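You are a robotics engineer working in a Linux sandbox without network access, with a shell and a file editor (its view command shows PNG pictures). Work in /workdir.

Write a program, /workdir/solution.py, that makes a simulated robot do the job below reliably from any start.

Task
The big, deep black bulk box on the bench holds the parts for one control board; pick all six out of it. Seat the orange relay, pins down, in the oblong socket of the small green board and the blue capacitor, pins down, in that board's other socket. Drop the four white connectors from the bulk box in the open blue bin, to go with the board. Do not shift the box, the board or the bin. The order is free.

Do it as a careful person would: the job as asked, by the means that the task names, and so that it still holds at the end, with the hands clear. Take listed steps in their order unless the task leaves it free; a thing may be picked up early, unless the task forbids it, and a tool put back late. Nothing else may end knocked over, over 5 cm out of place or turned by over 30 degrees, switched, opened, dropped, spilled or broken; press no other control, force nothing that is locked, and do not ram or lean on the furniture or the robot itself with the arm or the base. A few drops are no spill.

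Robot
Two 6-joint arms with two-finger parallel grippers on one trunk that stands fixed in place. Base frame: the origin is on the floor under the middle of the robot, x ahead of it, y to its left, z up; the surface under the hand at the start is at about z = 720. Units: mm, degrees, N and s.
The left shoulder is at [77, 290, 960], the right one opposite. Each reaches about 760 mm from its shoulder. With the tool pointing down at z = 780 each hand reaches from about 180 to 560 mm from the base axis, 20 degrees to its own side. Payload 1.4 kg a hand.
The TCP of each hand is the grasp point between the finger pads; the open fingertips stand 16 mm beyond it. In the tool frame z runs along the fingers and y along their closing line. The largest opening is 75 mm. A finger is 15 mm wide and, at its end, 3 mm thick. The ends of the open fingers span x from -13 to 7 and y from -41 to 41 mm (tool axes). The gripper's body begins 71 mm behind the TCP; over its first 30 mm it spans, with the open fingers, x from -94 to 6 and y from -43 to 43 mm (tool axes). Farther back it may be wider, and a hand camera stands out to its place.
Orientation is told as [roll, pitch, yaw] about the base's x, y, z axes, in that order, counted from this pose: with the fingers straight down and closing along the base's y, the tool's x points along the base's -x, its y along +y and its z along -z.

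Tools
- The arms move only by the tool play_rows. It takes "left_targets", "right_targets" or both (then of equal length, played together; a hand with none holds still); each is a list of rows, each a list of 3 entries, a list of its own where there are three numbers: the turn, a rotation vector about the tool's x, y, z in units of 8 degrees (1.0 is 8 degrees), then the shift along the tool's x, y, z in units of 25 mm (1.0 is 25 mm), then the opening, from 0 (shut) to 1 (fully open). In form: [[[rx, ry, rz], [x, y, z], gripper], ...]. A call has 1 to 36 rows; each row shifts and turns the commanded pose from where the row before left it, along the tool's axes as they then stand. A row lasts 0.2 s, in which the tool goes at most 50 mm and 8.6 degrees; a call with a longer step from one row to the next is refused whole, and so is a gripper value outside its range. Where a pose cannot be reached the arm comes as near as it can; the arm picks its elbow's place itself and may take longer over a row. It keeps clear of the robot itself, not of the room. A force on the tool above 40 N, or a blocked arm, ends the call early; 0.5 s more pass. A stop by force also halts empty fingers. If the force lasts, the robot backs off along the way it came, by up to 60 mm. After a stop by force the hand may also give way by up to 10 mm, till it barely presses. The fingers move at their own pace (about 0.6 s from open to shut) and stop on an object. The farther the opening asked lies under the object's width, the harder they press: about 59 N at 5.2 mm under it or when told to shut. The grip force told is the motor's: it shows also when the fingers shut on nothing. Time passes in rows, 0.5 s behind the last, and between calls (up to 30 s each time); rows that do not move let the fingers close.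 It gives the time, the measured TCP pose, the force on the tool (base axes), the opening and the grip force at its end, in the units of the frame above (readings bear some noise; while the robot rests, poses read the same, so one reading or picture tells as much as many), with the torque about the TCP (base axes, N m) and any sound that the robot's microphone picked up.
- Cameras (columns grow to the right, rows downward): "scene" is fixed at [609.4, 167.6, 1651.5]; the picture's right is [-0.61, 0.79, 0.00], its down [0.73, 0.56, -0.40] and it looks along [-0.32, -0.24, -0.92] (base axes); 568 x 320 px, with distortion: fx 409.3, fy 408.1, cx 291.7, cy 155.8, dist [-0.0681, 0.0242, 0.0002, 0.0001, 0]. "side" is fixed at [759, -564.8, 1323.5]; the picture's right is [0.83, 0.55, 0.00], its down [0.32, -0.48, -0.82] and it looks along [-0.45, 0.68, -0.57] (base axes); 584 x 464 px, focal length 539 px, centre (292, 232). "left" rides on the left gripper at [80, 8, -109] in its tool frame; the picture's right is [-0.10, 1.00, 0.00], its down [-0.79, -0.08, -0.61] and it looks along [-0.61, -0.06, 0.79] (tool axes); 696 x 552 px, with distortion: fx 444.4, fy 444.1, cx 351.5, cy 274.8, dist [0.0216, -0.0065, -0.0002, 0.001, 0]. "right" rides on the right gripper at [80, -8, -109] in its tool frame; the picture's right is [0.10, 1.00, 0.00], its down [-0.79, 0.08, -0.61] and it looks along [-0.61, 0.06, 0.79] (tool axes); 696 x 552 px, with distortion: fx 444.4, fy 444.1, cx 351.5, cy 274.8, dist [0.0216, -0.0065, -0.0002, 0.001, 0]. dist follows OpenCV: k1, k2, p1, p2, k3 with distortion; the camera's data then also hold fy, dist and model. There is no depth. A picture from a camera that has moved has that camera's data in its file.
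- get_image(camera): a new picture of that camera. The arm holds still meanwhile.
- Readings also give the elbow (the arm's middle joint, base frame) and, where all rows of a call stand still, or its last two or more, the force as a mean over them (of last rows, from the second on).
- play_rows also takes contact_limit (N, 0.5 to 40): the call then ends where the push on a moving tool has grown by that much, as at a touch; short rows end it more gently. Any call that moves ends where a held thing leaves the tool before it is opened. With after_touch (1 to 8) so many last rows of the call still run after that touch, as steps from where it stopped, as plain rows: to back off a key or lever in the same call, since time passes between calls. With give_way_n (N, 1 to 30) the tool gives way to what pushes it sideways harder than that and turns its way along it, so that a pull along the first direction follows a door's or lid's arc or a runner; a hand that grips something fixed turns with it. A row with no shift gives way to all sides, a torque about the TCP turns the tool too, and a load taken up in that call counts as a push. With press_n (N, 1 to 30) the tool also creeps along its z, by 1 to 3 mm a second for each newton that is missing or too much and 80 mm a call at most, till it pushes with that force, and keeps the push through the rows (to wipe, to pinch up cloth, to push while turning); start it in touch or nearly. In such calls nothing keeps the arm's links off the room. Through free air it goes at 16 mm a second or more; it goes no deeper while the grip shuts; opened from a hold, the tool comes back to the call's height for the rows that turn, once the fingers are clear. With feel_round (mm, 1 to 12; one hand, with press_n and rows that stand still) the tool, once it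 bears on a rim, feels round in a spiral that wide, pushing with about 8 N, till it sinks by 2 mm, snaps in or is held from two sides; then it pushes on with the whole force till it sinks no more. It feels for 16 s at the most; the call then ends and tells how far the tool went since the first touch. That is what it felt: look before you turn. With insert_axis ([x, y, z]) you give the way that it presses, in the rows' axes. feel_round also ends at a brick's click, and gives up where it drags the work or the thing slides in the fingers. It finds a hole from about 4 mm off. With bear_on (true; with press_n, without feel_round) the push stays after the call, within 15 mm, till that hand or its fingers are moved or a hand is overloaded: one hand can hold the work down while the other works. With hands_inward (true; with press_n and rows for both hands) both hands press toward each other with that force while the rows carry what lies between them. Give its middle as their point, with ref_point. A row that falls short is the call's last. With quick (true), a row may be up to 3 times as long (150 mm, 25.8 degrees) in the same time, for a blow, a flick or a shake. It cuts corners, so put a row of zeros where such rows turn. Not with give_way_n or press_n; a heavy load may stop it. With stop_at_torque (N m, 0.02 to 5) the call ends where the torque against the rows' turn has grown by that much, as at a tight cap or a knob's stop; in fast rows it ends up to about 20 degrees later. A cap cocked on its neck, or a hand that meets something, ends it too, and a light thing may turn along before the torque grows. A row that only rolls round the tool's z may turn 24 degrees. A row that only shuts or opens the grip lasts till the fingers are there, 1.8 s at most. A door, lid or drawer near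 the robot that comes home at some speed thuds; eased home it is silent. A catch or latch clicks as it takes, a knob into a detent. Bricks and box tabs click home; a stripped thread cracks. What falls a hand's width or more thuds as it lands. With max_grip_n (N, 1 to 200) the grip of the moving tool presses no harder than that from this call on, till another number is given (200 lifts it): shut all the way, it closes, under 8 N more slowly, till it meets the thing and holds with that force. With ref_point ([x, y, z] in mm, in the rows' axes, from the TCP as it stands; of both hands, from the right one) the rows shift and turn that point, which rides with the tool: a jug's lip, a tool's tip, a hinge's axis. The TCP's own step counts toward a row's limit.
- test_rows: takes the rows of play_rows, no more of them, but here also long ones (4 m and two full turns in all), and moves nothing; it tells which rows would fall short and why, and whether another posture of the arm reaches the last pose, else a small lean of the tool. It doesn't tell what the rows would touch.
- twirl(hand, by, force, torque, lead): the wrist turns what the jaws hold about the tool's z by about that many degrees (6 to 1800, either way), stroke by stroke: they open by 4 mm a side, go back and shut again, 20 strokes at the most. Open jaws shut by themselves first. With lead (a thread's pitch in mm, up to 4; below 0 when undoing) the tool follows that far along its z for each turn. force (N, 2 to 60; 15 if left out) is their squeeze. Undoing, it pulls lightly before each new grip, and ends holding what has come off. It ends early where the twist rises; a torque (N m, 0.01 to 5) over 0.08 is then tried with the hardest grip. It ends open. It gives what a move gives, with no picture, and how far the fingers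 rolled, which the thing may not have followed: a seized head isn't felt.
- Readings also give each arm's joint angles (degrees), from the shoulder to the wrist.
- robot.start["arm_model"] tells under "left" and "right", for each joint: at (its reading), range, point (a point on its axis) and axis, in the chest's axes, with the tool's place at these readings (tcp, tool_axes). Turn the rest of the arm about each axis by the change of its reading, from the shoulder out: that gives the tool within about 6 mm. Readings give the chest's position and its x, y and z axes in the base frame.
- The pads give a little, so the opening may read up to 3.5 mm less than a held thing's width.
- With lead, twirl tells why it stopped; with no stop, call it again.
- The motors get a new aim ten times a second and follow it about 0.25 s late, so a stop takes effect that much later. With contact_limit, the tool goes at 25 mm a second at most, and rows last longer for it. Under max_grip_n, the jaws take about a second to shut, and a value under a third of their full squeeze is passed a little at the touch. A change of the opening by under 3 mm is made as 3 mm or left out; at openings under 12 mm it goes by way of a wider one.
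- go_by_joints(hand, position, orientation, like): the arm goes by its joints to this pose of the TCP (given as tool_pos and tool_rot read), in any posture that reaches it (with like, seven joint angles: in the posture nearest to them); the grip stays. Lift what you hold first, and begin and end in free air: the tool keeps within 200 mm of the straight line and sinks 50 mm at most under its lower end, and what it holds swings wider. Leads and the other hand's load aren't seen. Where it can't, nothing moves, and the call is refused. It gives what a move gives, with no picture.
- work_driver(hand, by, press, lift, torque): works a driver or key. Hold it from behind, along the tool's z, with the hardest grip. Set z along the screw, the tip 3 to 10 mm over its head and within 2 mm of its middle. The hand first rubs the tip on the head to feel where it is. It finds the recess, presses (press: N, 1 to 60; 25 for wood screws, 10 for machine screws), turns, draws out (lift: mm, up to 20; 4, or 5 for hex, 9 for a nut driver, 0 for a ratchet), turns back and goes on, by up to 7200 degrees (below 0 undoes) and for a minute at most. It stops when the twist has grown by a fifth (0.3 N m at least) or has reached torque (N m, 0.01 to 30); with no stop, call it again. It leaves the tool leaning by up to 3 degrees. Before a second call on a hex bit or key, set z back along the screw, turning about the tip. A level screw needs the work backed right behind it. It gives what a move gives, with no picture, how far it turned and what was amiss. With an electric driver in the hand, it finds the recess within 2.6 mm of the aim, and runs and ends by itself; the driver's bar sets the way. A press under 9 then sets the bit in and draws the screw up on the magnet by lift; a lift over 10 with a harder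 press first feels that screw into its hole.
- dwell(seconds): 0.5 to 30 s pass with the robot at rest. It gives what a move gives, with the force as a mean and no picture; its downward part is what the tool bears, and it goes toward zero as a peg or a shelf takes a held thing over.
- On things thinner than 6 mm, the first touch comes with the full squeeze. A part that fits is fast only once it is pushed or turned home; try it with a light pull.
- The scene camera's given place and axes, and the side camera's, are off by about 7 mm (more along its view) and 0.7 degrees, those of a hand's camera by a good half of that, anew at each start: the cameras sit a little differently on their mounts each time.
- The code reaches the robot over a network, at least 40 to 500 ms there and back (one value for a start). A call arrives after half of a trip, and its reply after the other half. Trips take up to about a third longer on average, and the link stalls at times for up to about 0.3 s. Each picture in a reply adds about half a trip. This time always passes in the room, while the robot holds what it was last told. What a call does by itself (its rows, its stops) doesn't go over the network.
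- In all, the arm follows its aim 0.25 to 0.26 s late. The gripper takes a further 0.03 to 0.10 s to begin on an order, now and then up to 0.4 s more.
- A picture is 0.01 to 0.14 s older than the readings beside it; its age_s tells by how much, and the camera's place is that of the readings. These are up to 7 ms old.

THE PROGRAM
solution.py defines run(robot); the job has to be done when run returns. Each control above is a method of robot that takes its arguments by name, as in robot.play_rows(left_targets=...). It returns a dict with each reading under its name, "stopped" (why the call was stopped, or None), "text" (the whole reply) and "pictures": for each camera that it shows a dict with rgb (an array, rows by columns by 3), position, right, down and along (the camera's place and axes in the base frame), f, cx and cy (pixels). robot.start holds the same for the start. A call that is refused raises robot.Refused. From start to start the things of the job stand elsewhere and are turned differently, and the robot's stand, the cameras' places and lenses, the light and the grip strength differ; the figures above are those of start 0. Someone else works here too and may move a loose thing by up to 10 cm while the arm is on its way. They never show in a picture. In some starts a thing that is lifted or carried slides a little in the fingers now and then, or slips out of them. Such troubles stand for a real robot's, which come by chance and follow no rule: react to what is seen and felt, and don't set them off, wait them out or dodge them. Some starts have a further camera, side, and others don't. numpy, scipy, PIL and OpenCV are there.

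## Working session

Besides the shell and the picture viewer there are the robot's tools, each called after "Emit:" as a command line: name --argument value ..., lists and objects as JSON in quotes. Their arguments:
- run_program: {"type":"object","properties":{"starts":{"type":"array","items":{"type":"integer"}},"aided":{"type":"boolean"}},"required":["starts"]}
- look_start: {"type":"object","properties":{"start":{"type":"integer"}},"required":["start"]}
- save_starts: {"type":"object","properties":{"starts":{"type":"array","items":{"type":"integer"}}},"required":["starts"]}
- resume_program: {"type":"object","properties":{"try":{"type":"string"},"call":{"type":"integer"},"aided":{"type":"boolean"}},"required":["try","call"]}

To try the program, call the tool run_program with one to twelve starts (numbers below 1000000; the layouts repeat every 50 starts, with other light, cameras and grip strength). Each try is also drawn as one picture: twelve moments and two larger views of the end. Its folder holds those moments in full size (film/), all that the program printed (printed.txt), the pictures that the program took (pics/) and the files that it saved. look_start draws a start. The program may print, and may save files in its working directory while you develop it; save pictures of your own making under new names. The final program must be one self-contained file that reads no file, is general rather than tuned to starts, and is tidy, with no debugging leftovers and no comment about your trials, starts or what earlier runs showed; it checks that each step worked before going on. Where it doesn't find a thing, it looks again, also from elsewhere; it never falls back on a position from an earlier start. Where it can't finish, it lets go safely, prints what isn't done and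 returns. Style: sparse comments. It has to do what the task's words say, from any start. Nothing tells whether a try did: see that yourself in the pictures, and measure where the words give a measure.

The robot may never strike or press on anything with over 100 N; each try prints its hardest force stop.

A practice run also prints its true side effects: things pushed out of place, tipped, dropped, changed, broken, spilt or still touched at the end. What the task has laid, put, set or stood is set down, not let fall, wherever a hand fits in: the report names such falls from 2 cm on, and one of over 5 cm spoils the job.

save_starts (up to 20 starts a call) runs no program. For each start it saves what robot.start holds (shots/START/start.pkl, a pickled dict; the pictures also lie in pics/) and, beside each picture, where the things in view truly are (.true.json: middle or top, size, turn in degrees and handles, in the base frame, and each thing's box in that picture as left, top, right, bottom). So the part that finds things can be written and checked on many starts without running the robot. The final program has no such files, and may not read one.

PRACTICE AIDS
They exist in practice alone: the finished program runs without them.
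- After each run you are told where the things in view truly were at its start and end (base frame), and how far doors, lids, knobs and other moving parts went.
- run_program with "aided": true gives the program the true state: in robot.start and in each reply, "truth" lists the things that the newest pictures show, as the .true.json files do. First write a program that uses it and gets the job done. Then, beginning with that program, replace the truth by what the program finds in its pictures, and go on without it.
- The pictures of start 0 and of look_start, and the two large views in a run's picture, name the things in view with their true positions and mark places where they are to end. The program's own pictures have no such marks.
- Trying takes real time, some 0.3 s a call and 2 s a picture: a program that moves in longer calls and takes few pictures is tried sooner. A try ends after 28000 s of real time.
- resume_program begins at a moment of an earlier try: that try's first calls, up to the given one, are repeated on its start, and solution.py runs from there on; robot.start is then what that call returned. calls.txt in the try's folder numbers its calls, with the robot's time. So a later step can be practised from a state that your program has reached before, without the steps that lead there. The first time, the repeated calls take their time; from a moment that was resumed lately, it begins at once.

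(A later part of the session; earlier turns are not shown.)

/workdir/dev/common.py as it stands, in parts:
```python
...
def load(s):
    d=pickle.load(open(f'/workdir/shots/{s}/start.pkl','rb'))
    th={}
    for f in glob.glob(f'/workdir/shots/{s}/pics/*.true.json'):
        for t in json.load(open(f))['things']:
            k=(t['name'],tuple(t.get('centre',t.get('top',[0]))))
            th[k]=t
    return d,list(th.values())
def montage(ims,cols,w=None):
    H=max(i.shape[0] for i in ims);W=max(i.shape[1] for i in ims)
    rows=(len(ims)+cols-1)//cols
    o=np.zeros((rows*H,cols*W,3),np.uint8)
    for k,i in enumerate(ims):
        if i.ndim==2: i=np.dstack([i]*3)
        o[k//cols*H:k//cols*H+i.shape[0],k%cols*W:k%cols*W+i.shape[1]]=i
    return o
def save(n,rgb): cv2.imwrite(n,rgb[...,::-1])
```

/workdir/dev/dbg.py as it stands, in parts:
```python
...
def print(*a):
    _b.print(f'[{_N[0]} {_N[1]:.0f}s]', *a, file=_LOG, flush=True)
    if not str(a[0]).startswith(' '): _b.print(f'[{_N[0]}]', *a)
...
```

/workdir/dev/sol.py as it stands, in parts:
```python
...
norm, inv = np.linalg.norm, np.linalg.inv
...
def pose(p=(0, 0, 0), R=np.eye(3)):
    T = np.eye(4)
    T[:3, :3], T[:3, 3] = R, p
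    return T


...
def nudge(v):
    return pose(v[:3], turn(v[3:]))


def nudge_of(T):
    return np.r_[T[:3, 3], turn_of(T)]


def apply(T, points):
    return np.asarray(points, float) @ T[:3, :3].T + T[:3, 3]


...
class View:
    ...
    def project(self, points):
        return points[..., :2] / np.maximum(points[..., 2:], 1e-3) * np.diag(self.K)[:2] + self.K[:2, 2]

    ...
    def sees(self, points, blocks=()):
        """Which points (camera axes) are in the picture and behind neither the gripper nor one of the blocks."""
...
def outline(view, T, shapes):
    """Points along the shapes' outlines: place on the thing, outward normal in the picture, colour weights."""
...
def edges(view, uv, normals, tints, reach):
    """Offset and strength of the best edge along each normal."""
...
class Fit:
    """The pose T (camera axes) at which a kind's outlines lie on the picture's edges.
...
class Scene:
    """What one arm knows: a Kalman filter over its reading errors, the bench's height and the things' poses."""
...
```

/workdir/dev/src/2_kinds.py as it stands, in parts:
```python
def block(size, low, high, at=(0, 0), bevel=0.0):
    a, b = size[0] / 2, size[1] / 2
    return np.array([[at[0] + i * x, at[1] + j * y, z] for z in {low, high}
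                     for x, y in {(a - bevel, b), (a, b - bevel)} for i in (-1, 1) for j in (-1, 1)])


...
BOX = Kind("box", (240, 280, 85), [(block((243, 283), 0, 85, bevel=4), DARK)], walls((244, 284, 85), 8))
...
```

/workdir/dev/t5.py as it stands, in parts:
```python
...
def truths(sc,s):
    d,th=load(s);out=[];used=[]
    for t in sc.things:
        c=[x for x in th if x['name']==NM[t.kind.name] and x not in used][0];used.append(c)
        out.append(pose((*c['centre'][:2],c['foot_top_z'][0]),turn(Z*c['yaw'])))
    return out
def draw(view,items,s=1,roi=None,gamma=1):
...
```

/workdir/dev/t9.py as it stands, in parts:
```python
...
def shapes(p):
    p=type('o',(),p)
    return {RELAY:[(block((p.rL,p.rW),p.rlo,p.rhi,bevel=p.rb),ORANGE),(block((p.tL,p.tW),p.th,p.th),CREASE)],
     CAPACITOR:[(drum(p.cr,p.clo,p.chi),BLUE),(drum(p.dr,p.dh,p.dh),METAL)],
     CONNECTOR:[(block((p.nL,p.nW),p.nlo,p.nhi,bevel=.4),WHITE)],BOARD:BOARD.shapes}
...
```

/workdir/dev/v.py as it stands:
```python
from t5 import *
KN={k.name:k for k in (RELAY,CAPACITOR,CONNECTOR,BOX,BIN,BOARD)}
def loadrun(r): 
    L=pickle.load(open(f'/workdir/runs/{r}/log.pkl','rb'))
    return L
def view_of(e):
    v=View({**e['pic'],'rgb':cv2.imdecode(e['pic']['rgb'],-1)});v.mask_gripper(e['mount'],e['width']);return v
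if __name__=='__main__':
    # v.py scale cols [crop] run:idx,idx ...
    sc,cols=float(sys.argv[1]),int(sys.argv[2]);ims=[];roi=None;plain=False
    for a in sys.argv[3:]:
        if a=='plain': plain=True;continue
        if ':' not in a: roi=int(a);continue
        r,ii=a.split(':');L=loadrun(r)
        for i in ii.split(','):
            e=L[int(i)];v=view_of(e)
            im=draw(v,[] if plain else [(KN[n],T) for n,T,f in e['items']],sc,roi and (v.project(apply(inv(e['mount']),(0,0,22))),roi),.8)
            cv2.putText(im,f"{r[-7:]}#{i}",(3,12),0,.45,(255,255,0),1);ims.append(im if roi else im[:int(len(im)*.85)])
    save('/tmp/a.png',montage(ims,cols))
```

View /tmp/a.png

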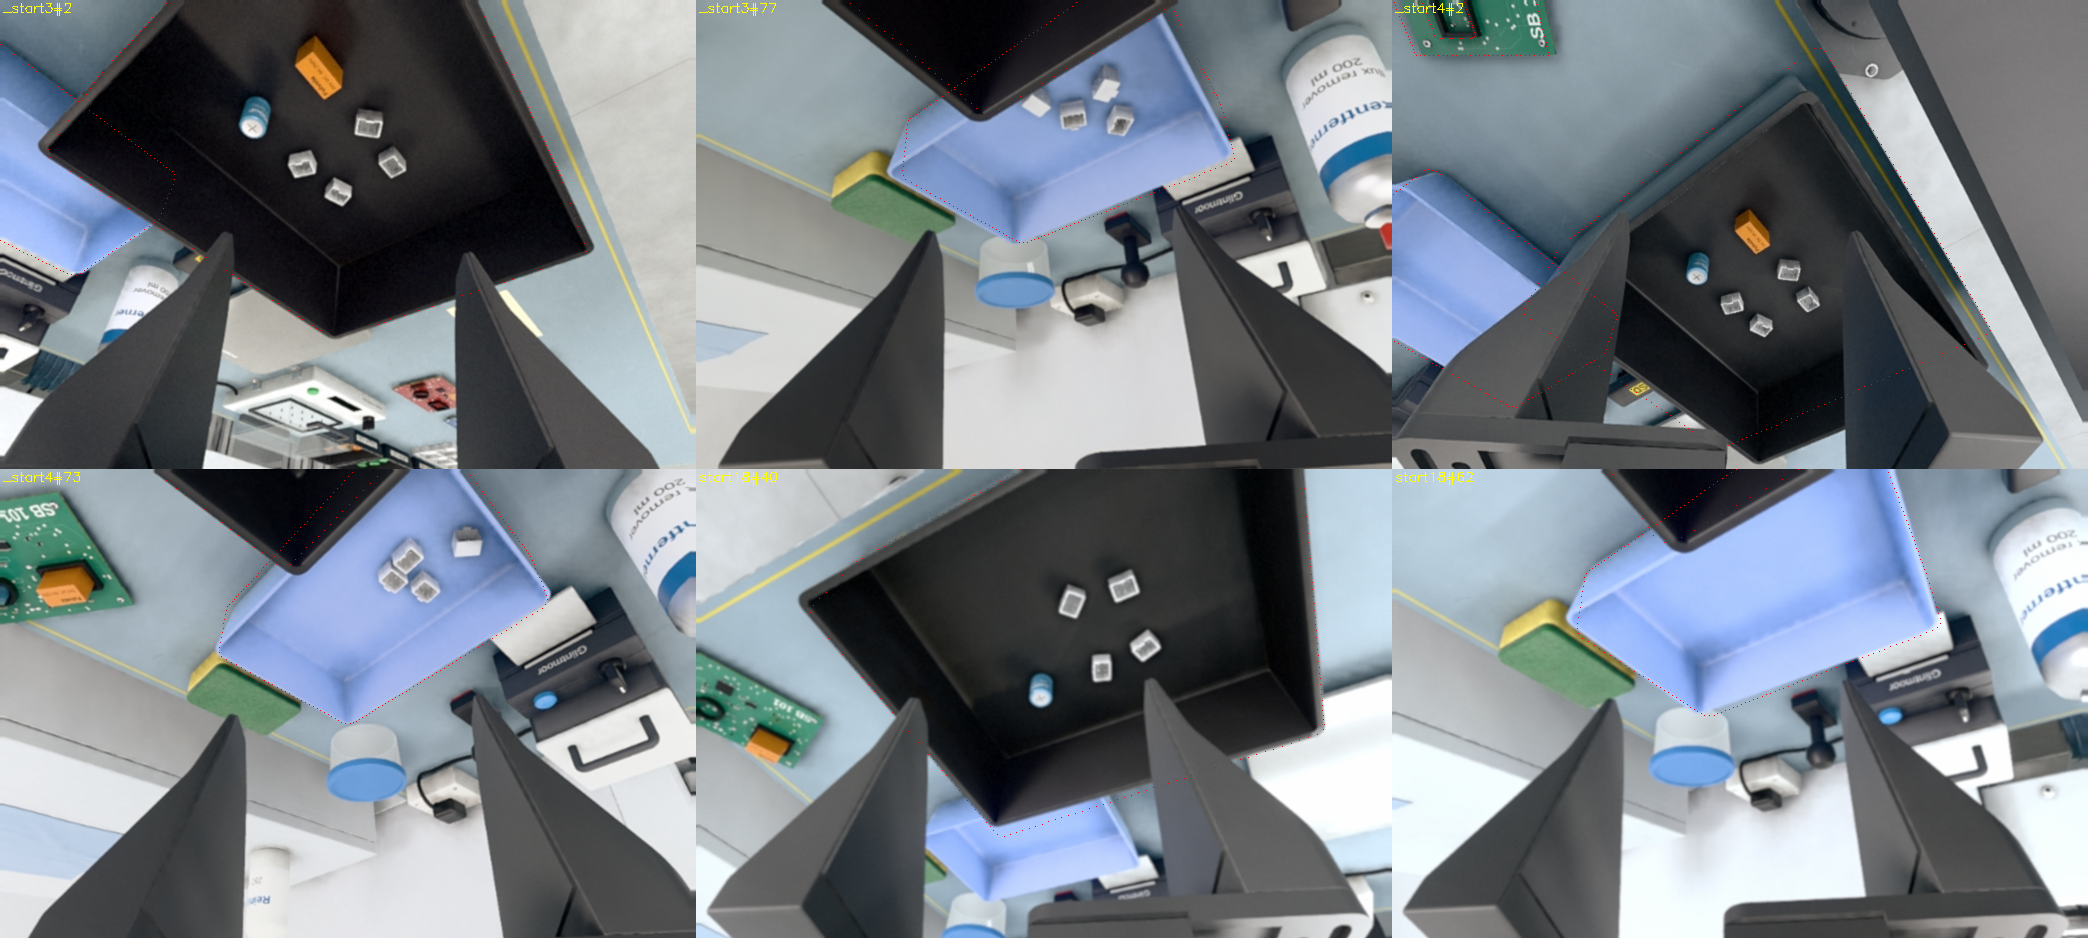

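```bash
cd /workdir/dev; cat > t10.py <<'E'
from v import *
ims=[]
for r,ii in (('009_start3',(2,77)),('009_start4',(2,73)),('009_start18',(40,62))):
    L=loadrun(r)
    for i,k in zip(ii,('box','bin')):
        e=L[i];v=view_of(e);it={n:T for n,T,f in e['items']}
        bl=[(inv(it['box']@pose(m)),h+2) for m,h in BOX.solids] if k=='bin' else []
        f=Fit(v,KN[k],it[k],np.diag([20,20,20,4,4,4.])**2,(24,24,12,12,6,4,3,2,2),bl)
        print(r,i,k,round(f.quality,2),round(f.seen,2),f.moved.round(1))
        ims.append(draw(v,[(KN[k],f.T)],1,gamma=.6)[:470])
save('/tmp/a.png',montage(ims,3))
E
python3 t10.py
```

```text
009_start3 2 box 0.83 0.66 [ 0.0  0.0  0.7  0.2 -0.4 -0.0]
009_start3 77 bin 0.75 0.72 [ 7.4 -0.1 -2.1 -1.5 -1.2 -0.6]
009_start4 2 box 0.88 0.51 [-25.6  -0.6 -16.9  -0.6   4.3   0.0]
009_start4 73 bin 0.77 0.72 [ 4.9  6.0 -6.5 -2.5 -1.1 -0.6]
009_start18 40 box 0.64 0.68 [-1.5  3.4 -1.4  4.1  4.0  1.3]
009_start18 62 bin 0.77 0.69 [ 1.4  1.5 -2.1 -2.8 -0.5 -2.8]
```

View /tmp/a.png

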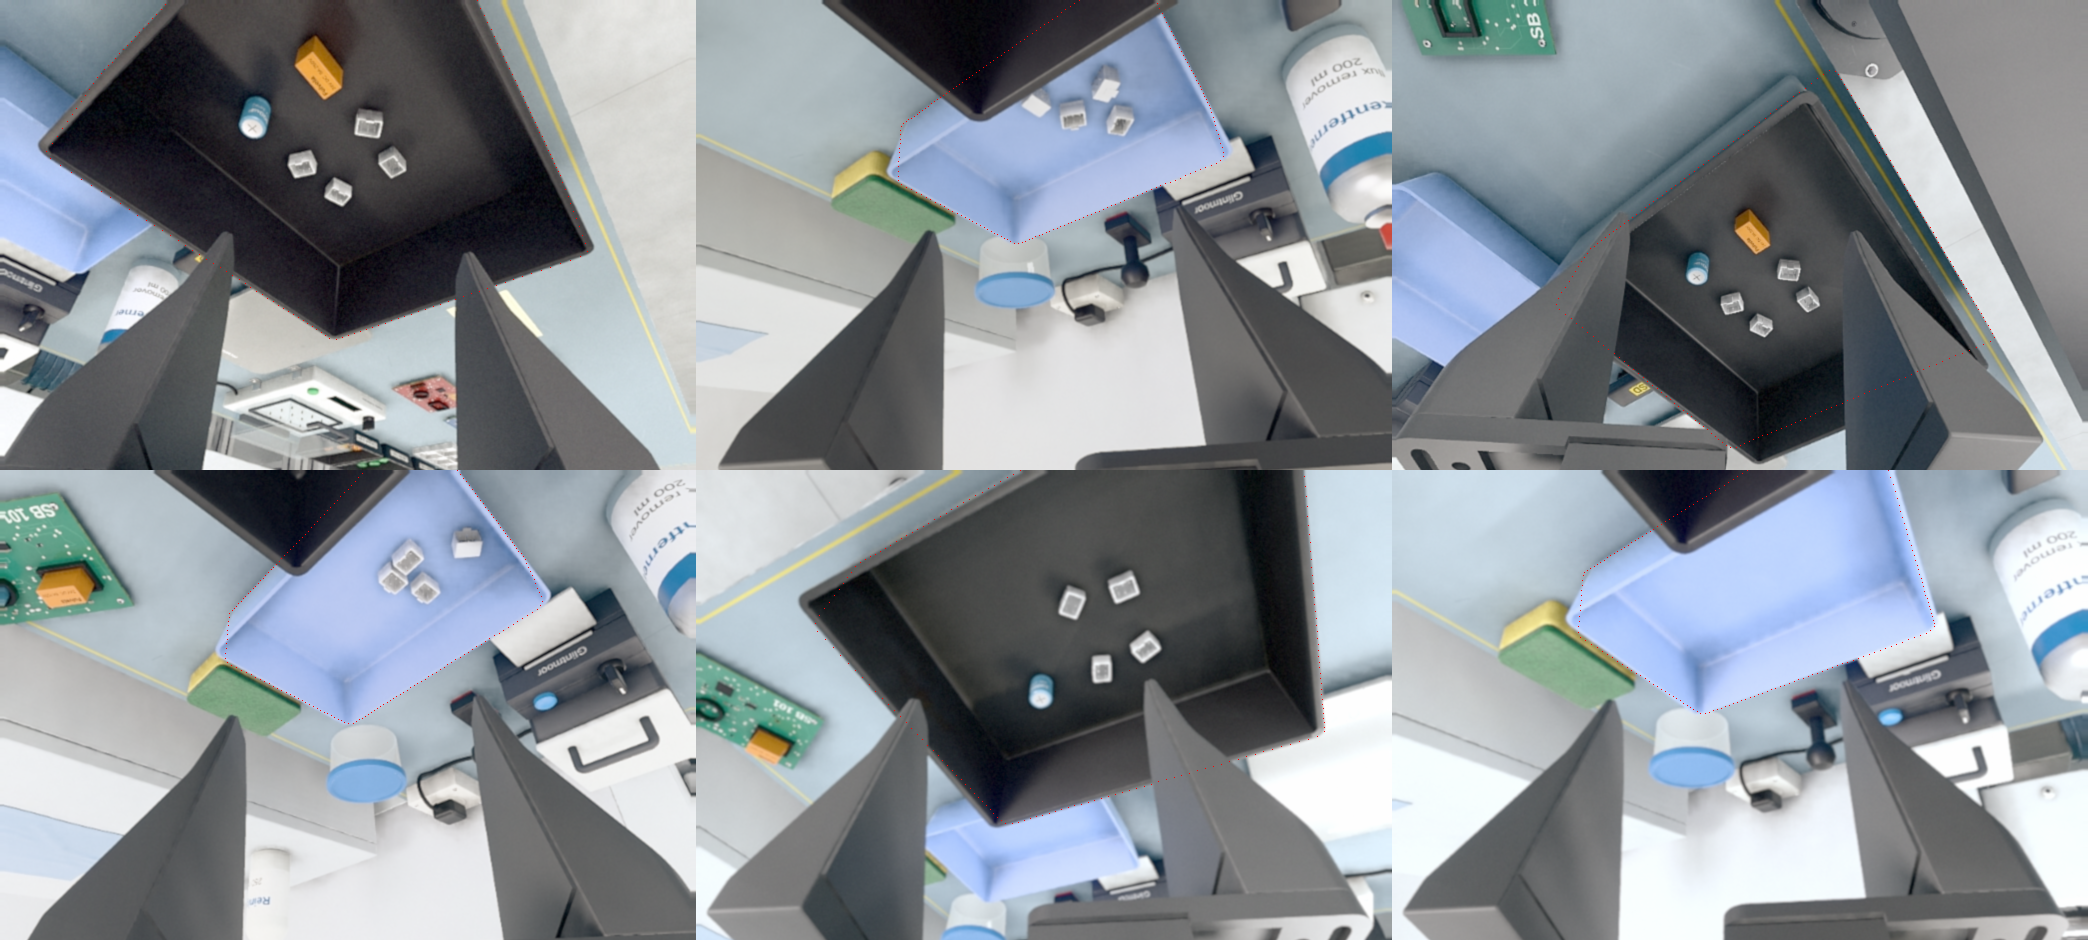

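```bash
cd /workdir/dev; cat t9.py; cat > t10.py <<'E'
from v import *
ims=[]
for r,i,k,cs in (('009_start18',62,'bin',[(200,130),(310,220),(530,140)]),('009_start18',40,'box',[(130,130),(300,330),(600,240)])):
    L=loadrun(r)
    e=L[i];v=view_of(e);it={n:T for n,T,f in e['items']}
    bl=[(inv(it['box']@pose(m)),h+2) for m,h in BOX.solids] if k=='bin' else []
    f=Fit(v,KN[k],it[k],np.diag([20,20,20,4,4,4.])**2,(24,24,12,12,6,4,3,2,2),bl)
    for c in cs: ims.append(draw(v,[(KN[k],f.T)],4,(np.array(c),70),gamma=.7))
save('/tmp/a.png',montage(ims,3))
E
python3 t10.py
```

```text
# shape fit on run logs (right arm, pictures before first lift; board pictures before first descent)
from v import *
from scipy.sparse import lil_matrix
from scipy.optimize._numdiff import approx_derivative,group_columns
P0=dict(rL=29.1,rW=15.1,rlo=4.5,rhi=24,rb=.9,tL=28.6,tW=14.6,th=24,cr=9.1,clo=4.6,chi=28,dr=7.2,dh=28,nL=18,nW=14,nlo=3.2,nhi=14.8)
def shapes(p):
    p=type('o',(),p)
    return {RELAY:[(block((p.rL,p.rW),p.rlo,p.rhi,bevel=p.rb),ORANGE),(block((p.tL,p.tW),p.th,p.th),CREASE)],
     CAPACITOR:[(drum(p.cr,p.clo,p.chi),BLUE),(drum(p.dr,p.dh,p.dh),METAL)],
     CONNECTOR:[(block((p.nL,p.nW),p.nlo,p.nhi,bevel=.4),WHITE)],BOARD:BOARD.shapes}
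pics=[];TH=[];KS=[]
for r in sys.argv[1:]:
    L=[e for e in loadrun(r) if e['side']=='right'];n=[i for i,e in enumerate(L) if e['width']<20][0];L=L[:n]
    sc=Scene(None,None);TT=truths(sc,int(r.split('start')[1])%50);b=len(TH);TH+=TT[1:7];KS+=Scene.KINDS[1:7]
    for e in L:
        d={n:T for n,T,f in e['items'] if f}
        if 'relay' not in d: continue
        C=pose(apply(TT[1],RELAY.middle)-apply(e['camera']@d['relay'],RELAY.middle))@e['camera']
        y=wrap(turn_of(e['camera']@d['relay']@inv(TT[1]))[2],180);C=turned(-Z*y,TT[1][:3,3])@C
        for t,T in zip(sc.things,TT): t.T=T
        pics.append((b,view_of(e),C,sc,e))
keys=list(P0);n0=len(keys);n1=n0+3*len(TH);x=np.r_[list(P0.values()),np.zeros(3*len(TH)+6*len(pics))]
def CAM(x,i): return pics[i][2]@pose(Z*140)@nudge(x[n1+6*i:n1+6*i+6])@pose(-Z*140)
def TC(x,i,j):
    d=x[n0+3*j:n0+3*j+3];return inv(CAM(x,i))@TH[j]@nudge([d[0],d[1],0,0,0,d[2]])
for reach in (8,4,2,2):
    S=shapes(dict(zip(keys,x)));obs=[]
    for i,(b,v,C,sc,e) in enumerate(pics):
        for k in range(6):
            T=TC(x,i,b+k);bl=[(a@CAM(x,i),h) for a,h in sc.blocks(sc.things[k+1],1)]
            for m,sh in enumerate(S[KS[k]]):
                P,N,ti=outline(v,T,[sh])
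                if not len(P): continue
                ok=v.sees(apply(T,P),bl);uv=v.project(apply(T,P))
                if ok.sum()<3: continue
                o,st=edges(v,uv[ok],N[ok],ti[ok],reach if m==0 else 2);g=st>5
                if g.sum(): obs.append((i,b+k,m,(uv[ok]+o[:,None]*N[ok])[g],N[ok][g]))
    def res(x):
        S=shapes(dict(zip(keys,x)));r=[]
        for i,j,m,p,N in obs:
            uv=pics[i][1].project(apply(TC(x,i,j),S[KS[j]][m][0]));r.append((N@uv.T).max(1)-(N*p).sum(1))
        return np.concatenate(r+[x[n0:n1]*np.tile([5,5,.1],len(TH)),x[n1:]*np.tile([.1,.1,.1,1,1,.5],len(pics)),[(x[keys.index('th')]-24)*50]])
    r=res(x);Sp=lil_matrix((len(r),len(x)),dtype=int);a=0
    for i,j,m,p,N in obs:
        b=a+len(p);Sp[a:b,:n0]=1;Sp[a:b,n0+3*j:n0+3*j+3]=1;Sp[a:b,n1+6*i:n1+6*i+6]=1;a=b
    for j in range(n0,len(x)): Sp[a+j-n0,j]=1
    Sp[-1,:n0]=1;Sp=Sp.tocsr();G=group_columns(Sp)
    for it in range(4):
        r=res(x);J=approx_derivative(res,x,'3-point',abs_step=.05,sparsity=(Sp,G));w=1/(1+(r/.25/reach)**2);w[a:]=1
        Jw=J.multiply(w[:,None]);Hm=(J.T@Jw).toarray()+np.eye(len(x))*.01+np.diag((np.arange(len(x))<n0)*1e5*(reach>2));x=x-np.linalg.solve(Hm,Jw.T@r)
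print(len(r),np.median(abs(res(x))))
sd=np.sqrt(np.diag(inv(Hm)))*.5
print(' '.join(f'{k}={v:.2f}({s:.2f})' for k,v,s in zip(keys,x,sd)))
S=shapes(dict(zip(keys,x)));ims=[]
for k in (1,0):
  KS[k].shapes=S[KS[k]]
  for i,p in enumerate(pics):
    if p[2][2,3]<865 and len(ims)<(6 if k else 12):
        T=TC(x,i,p[0]+k);v=p[1];r=int(444/T[2,3]*23)
        ims.append(cv2.resize(draw(v,[(KS[k],T)],260/r/2,(v.project(apply(T,KS[k].middle)),r),.7),(260,260)))
save('/tmp/a.png',montage(ims,6))
```

View /tmp/a.png

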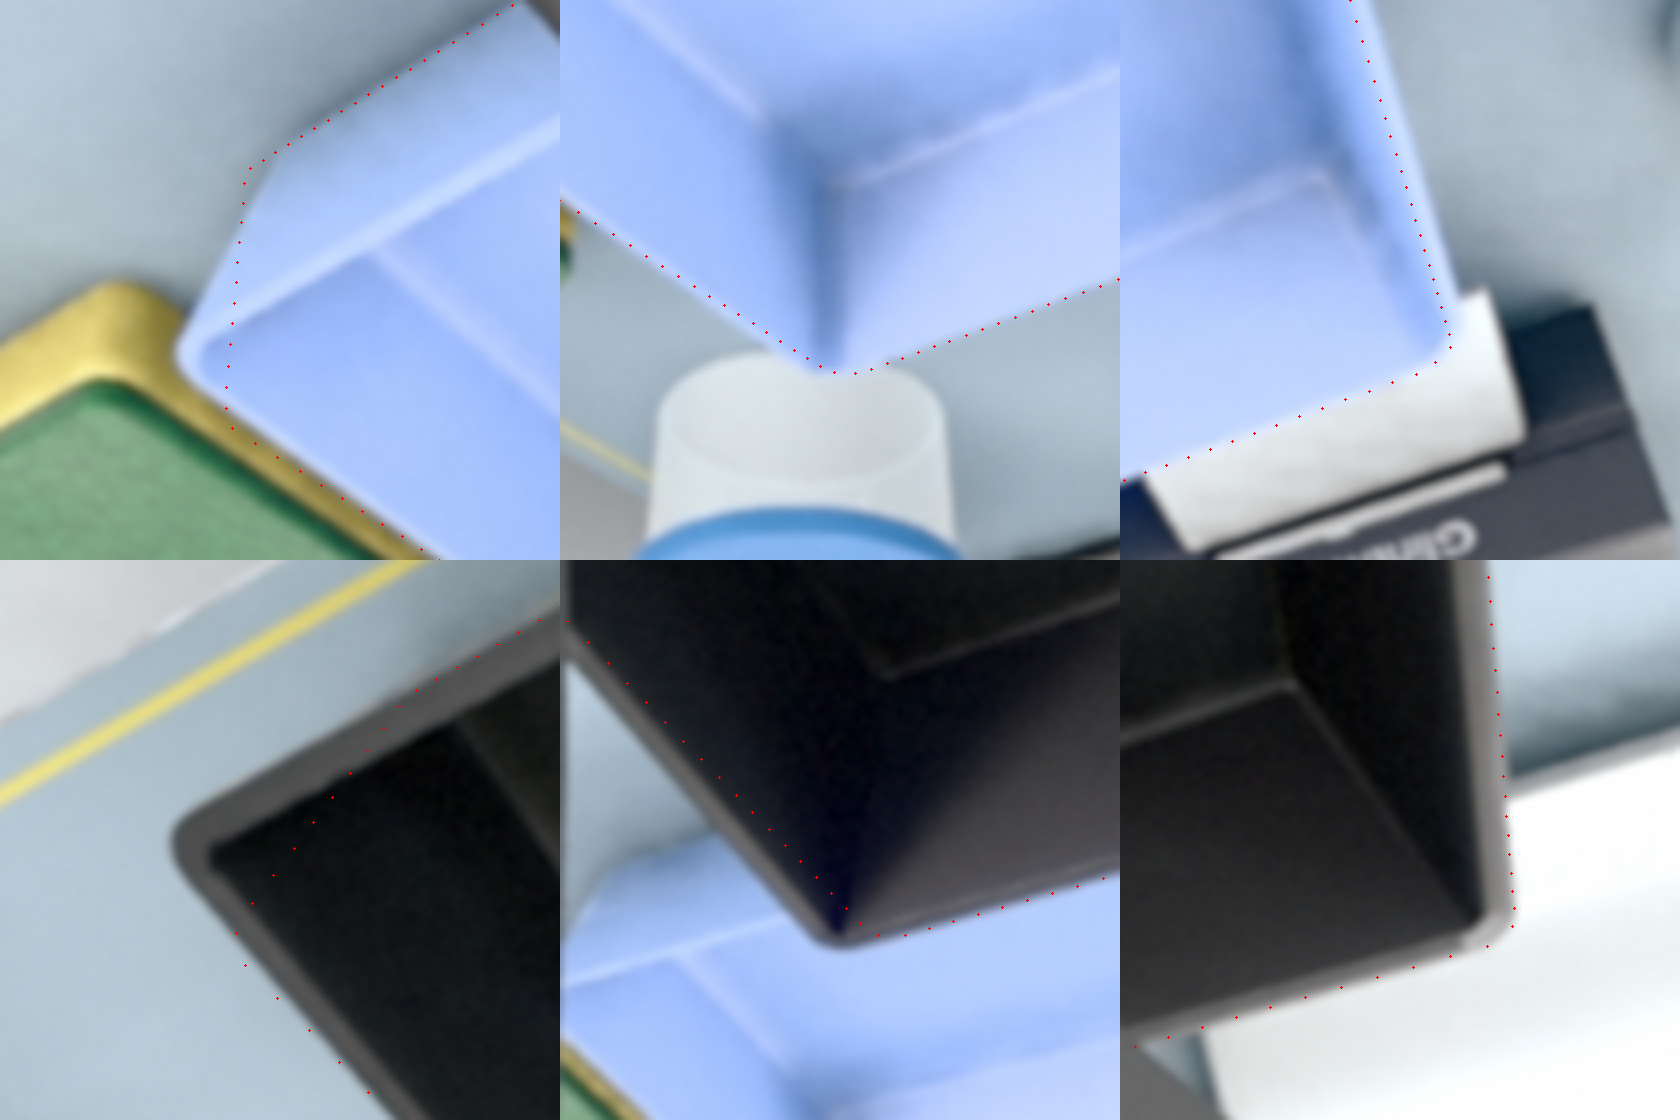

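```bash
cd /workdir/dev; cat > t10.py <<'E'
from v import *
import collections
c=collections.Counter()
for s in range(40):
    d,th=load(s)
    for t in th:
        if t['name'] in('black bulk box','blue parts bin'): c[t['name'],str(t['size']),t['yaw']]+=1
print(c)
for r in ('009_start2','009_start3','009_start4','009_start18'):
    L=loadrun(r);sc=Scene(None,None);TT=truths(sc,int(r.split('start')[1]));last={}
    for i,e in enumerate(L):
        for n,T,f in e['items']:
            if n in('box','bin'): last[e['side'],n]=nudge_of(inv(TT[7 if n=='box' else 8])@e['camera']@T).round(0)
    print(r,last)
E
python3 t10.py
```

```text
Counter({('blue parts bin', '[210.0, 150.0, 50.0]', -90.0): 40, ('black bulk box', '[240.0, 280.0, 85.0]', 0.0): 40})
009_start2 {('right', 'box'): array([ 2.0,  1.0,  1.0,  0.0,  0.0, -0.0]), ('left', 'box'): array([-12.0,  -3.0,   1.0,   0.0,  -0.0,  -1.0]), ('left', 'bin'): array([  3.0, -11.0,   1.0,  -0.0,   0.0,  -1.0])}
009_start3 {('right', 'bin'): array([-6.0, 11.0,  1.0, -0.0, -0.0,  1.0]), ('left', 'box'): array([-6.0,  2.0,  3.0,  0.0,  0.0,  0.0]), ('right', 'box'): array([-1.0,  4.0,  1.0, -0.0,  0.0,  1.0]), ('left', 'bin'): array([ 2.0,  7.0,  2.0, -0.0, -0.0,  1.0])}
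009_start4 {('right', 'bin'): array([   4.0,   23.0,    1.0,    0.0,    0.0,  179.0]), ('left', 'bin'): array([  6.0, -10.0,   7.0,  -0.0,  -0.0,   0.0]), ('right', 'box'): array([ 19.0, -23.0,   1.0,  -0.0,   0.0, -90.0]), ('left', 'box'): array([-12.0,   1.0,   7.0,   0.0,  -0.0,  -0.0])}
009_start18 {('right', 'box'): array([-5.0, -3.0, -3.0, -0.0, -0.0, -0.0]), ('left', 'box'): array([ 3.0,  6.0,  1.0, -0.0,  0.0, -0.0]), ('left', 'bin'): array([-6.0, 13.0,  1.0, -0.0,  0.0,  1.0])}
```

```bash
cd /workdir/dev; cat > t10.py <<'E'
from v import *
from scipy.optimize import least_squares
import pickle
for name,k,p0 in (('box',7,[243,283,243,283,85,4]),('bin',8,[208,148,208,148,50,5])):
    K=KN[name];tint=K.shapes[0][1]
    shp=lambda p:np.r_[block(p[:2],p[4],p[4],bevel=4),block(p[2:4],0,0,bevel=4)]
    pics=[]
    for r in ('009_start2','009_start3','009_start4','009_start18','008_start1'):
        L=loadrun(r);sc=Scene(None,None);TT=truths(sc,int(r.split('start')[1]));
        for i,e in enumerate(L):
            it={n:T for n,T,f in e['items']}
            if name not in it or e['camera'][2,3]<960: continue
            T=inv(e['camera'])@TT[k];v=view_of(e)
            bl=[(inv(inv(e['camera'])@TT[7]@pose(m)),h+15) for m,h in BOX.solids] if name=='bin' else []
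            f=Fit(v,K,T,np.diag([12,12,3,1.5,1.5,2.])**2,(24,24,12,12,6),bl)
            if f.seen>.35: pics.append([v,T,f.moved,bl,(r,i)])
    x=np.r_[p0[:5],np.concatenate([p[2] for p in pics])]
    for reach in (20,12,8,4,3):
        obs=[]
        for i,(v,T,_,bl,_) in enumerate(pics):
            T=T@nudge(x[5+6*i:11+6*i]);P,N,ti=outline(v,T,[(shp(x),tint)]);ok=v.sees(apply(T,P),bl);uv=v.project(apply(T,P))
            o,st=edges(v,uv[ok],N[ok],ti[ok],reach);g=st>6;obs.append(((uv[ok]+o[:,None]*N[ok])[g],N[ok][g]))
        def res(x):
            r=[];S=shp(x)
            for i,(p,N) in enumerate(obs):
                C=apply(pics[i][1]@nudge(x[5+6*i:11+6*i]),S);uv=pics[i][0].project(C[C[:,2]>30]);r.append((N@uv.T).max(1)-(N*p).sum(1))
            r=np.concatenate(r);s=reach/4;r=np.sign(r)*s*np.sqrt(np.log1p((r/s)**2))
            return np.r_[r,x[5:]/np.tile([12,12,3,1.5,1.5,2],len(pics))*2]
        x=least_squares(res,x,diff_step=None,max_nfev=8).x
        print(name,len(pics),x[:5].round(1),np.median(abs(res(x))).round(2))
    K.shapes=[(shp(x),tint)]
    print([ (p[4][0][-3:],p[4][1],round(Fit(p[0],K,p[1]@nudge(x[5+6*i:11+6*i]),np.diag([12,12,3,1.5,1.5,2.])**2,(4,3,2,2),p[3]).quality*100)) for i,p in enumerate(pics)])
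E
time python3 t10.py
```

```text
box 32 [ 243.1  282.9  243.0  282.9   84.9] 0.38
box 32 [ 243.3  283.0  242.8  282.9   84.7] 0.3
box 32 [ 243.4  283.2  242.5  282.9   84.7] 0.28
box 32 [ 243.4  283.4  242.5  282.9   84.6] 0.25
box 32 [ 243.5  283.5  242.4  282.8   84.5] 0.25
[('rt2', 2, 94), ('rt2', 3, 95), ('rt2', 22, 96), ('rt2', 35, 93), ('rt2', 36, 84), ('rt2', 37, 89), ('rt2', 39, 95), ('rt3', 1, 70), ('rt3', 2, 83), ('rt3', 3, 74), ('rt3', 17, 79), ('rt3', 31, 94), ('rt3', 32, 84), ('rt3', 35, 83), ('rt4', 2, 58), ('rt4', 3, 81), ('rt4', 17, 99), ('rt4', 29, 81), ('rt4', 30, 74), ('rt4', 55, 79), ('rt4', 64, 100), ('t18', 2, 69), ('t18', 3, 61), ('t18', 40, 69), ('t18', 41, 78), ('t18', 49, 95), ('t18', 55, 55), ('t18', 72, 84), ('rt1', 1, 66), ('rt1', 2, 84), ('rt1', 3, 95), ('rt1', 34, 66)]
bin 10 [ 210.0  148.7  203.7  139.2   48.0] 0.3
bin 10 [ 210.8  150.8  201.1  137.3   49.0] 0.41
bin 10 [ 211.5  152.3  200.2  137.3   48.7] 0.39
bin 10 [ 212.1  152.6  200.5  137.9   48.8] 0.45
bin 10 [ 212.1  152.8  200.3  138.3   48.9] 0.42
[('rt2', 38, 86), ('rt3', 0, 80), ('rt3', 34, 91), ('rt3', 77, 90), ('rt4', 0, 88), ('rt4', 1, 95), ('rt4', 42, 91), ('rt4', 73, 92), ('t18', 62, 91), ('rt1', 33, 89)]
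real	0m14.126s
user	0m18.371s
sys	0m0.576s
```

```bash
cd /workdir/dev; sed -i 's/\[243,283,243,283,85,4\]/[244,284,220,260,85,4]/; s/\[208,148,208,148,50,5\]/[212,152,198,138,49,5]/; s/max_nfev=8/max_nfev=20/' t10.py; python3 t10.py
```

```text
box 32 [ 245.3  282.6  225.5  256.8   83.1] 0.44
box 32 [ 244.8  283.6  226.5  255.8   83.7] 0.54
box 32 [ 244.5  283.6  225.2  256.9   83.7] 0.53
box 32 [ 243.9  283.5  224.9  255.8   83.5] 0.48
box 32 [ 244.0  283.8  225.0  255.7   83.6] 0.43
[('rt2', 2, 94), ('rt2', 3, 95), ('rt2', 22, 96), ('rt2', 35, 94), ('rt2', 36, 88), ('rt2', 37, 96), ('rt2', 39, 95), ('rt3', 1, 86), ('rt3', 2, 87), ('rt3', 3, 96), ('rt3', 17, 79), ('rt3', 31, 83), ('rt3', 32, 92), ('rt3', 35, 95), ('rt4', 2, 93), ('rt4', 3, 94), ('rt4', 17, 99), ('rt4', 29, 67), ('rt4', 30, 67), ('rt4', 55, 77), ('rt4', 64, 100), ('t18', 2, 58), ('t18', 3, 26), ('t18', 40, 81), ('t18', 41, 93), ('t18', 49, 97), ('t18', 55, 72), ('t18', 72, 85), ('rt1', 1, 78), ('rt1', 2, 87), ('rt1', 3, 93), ('rt1', 34, 80)]
bin 10 [ 212.7  150.3  202.7  139.0   47.5] 0.27
bin 10 [ 212.8  152.6  204.3  140.8   47.9] 0.5
bin 10 [ 213.1  153.1  203.8  140.4   47.3] 0.5
bin 10 [ 212.8  153.0  202.0  139.6   47.5] 0.44
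bin 10 [ 213.5  152.5  202.5  139.1   47.9] 0.36
[('rt2', 38, 90), ('rt3', 0, 83), ('rt3', 34, 91), ('rt3', 77, 89), ('rt4', 0, 88), ('rt4', 1, 91), ('rt4', 42, 92), ('rt4', 73, 93), ('t18', 62, 90), ('rt1', 33, 90)]
```

```bash
cd /workdir/dev; cat >> t10.py <<'E'
    if name=='box':
        save('/tmp/a.png',montage([draw(p[0],[(K,p[1]@nudge(x[5+6*i:11+6*i]))],1.4,gamma=.6)[:620] for i,p in enumerate(pics) if (p[4][0][-3:],p[4][1]) in(('t18',2),('rt4',29),('rt1',1),('t18',3))],2));break
E
python3 t10.py | tail -1 | cut -c1-10
```

```text
[('rt2', 2
```

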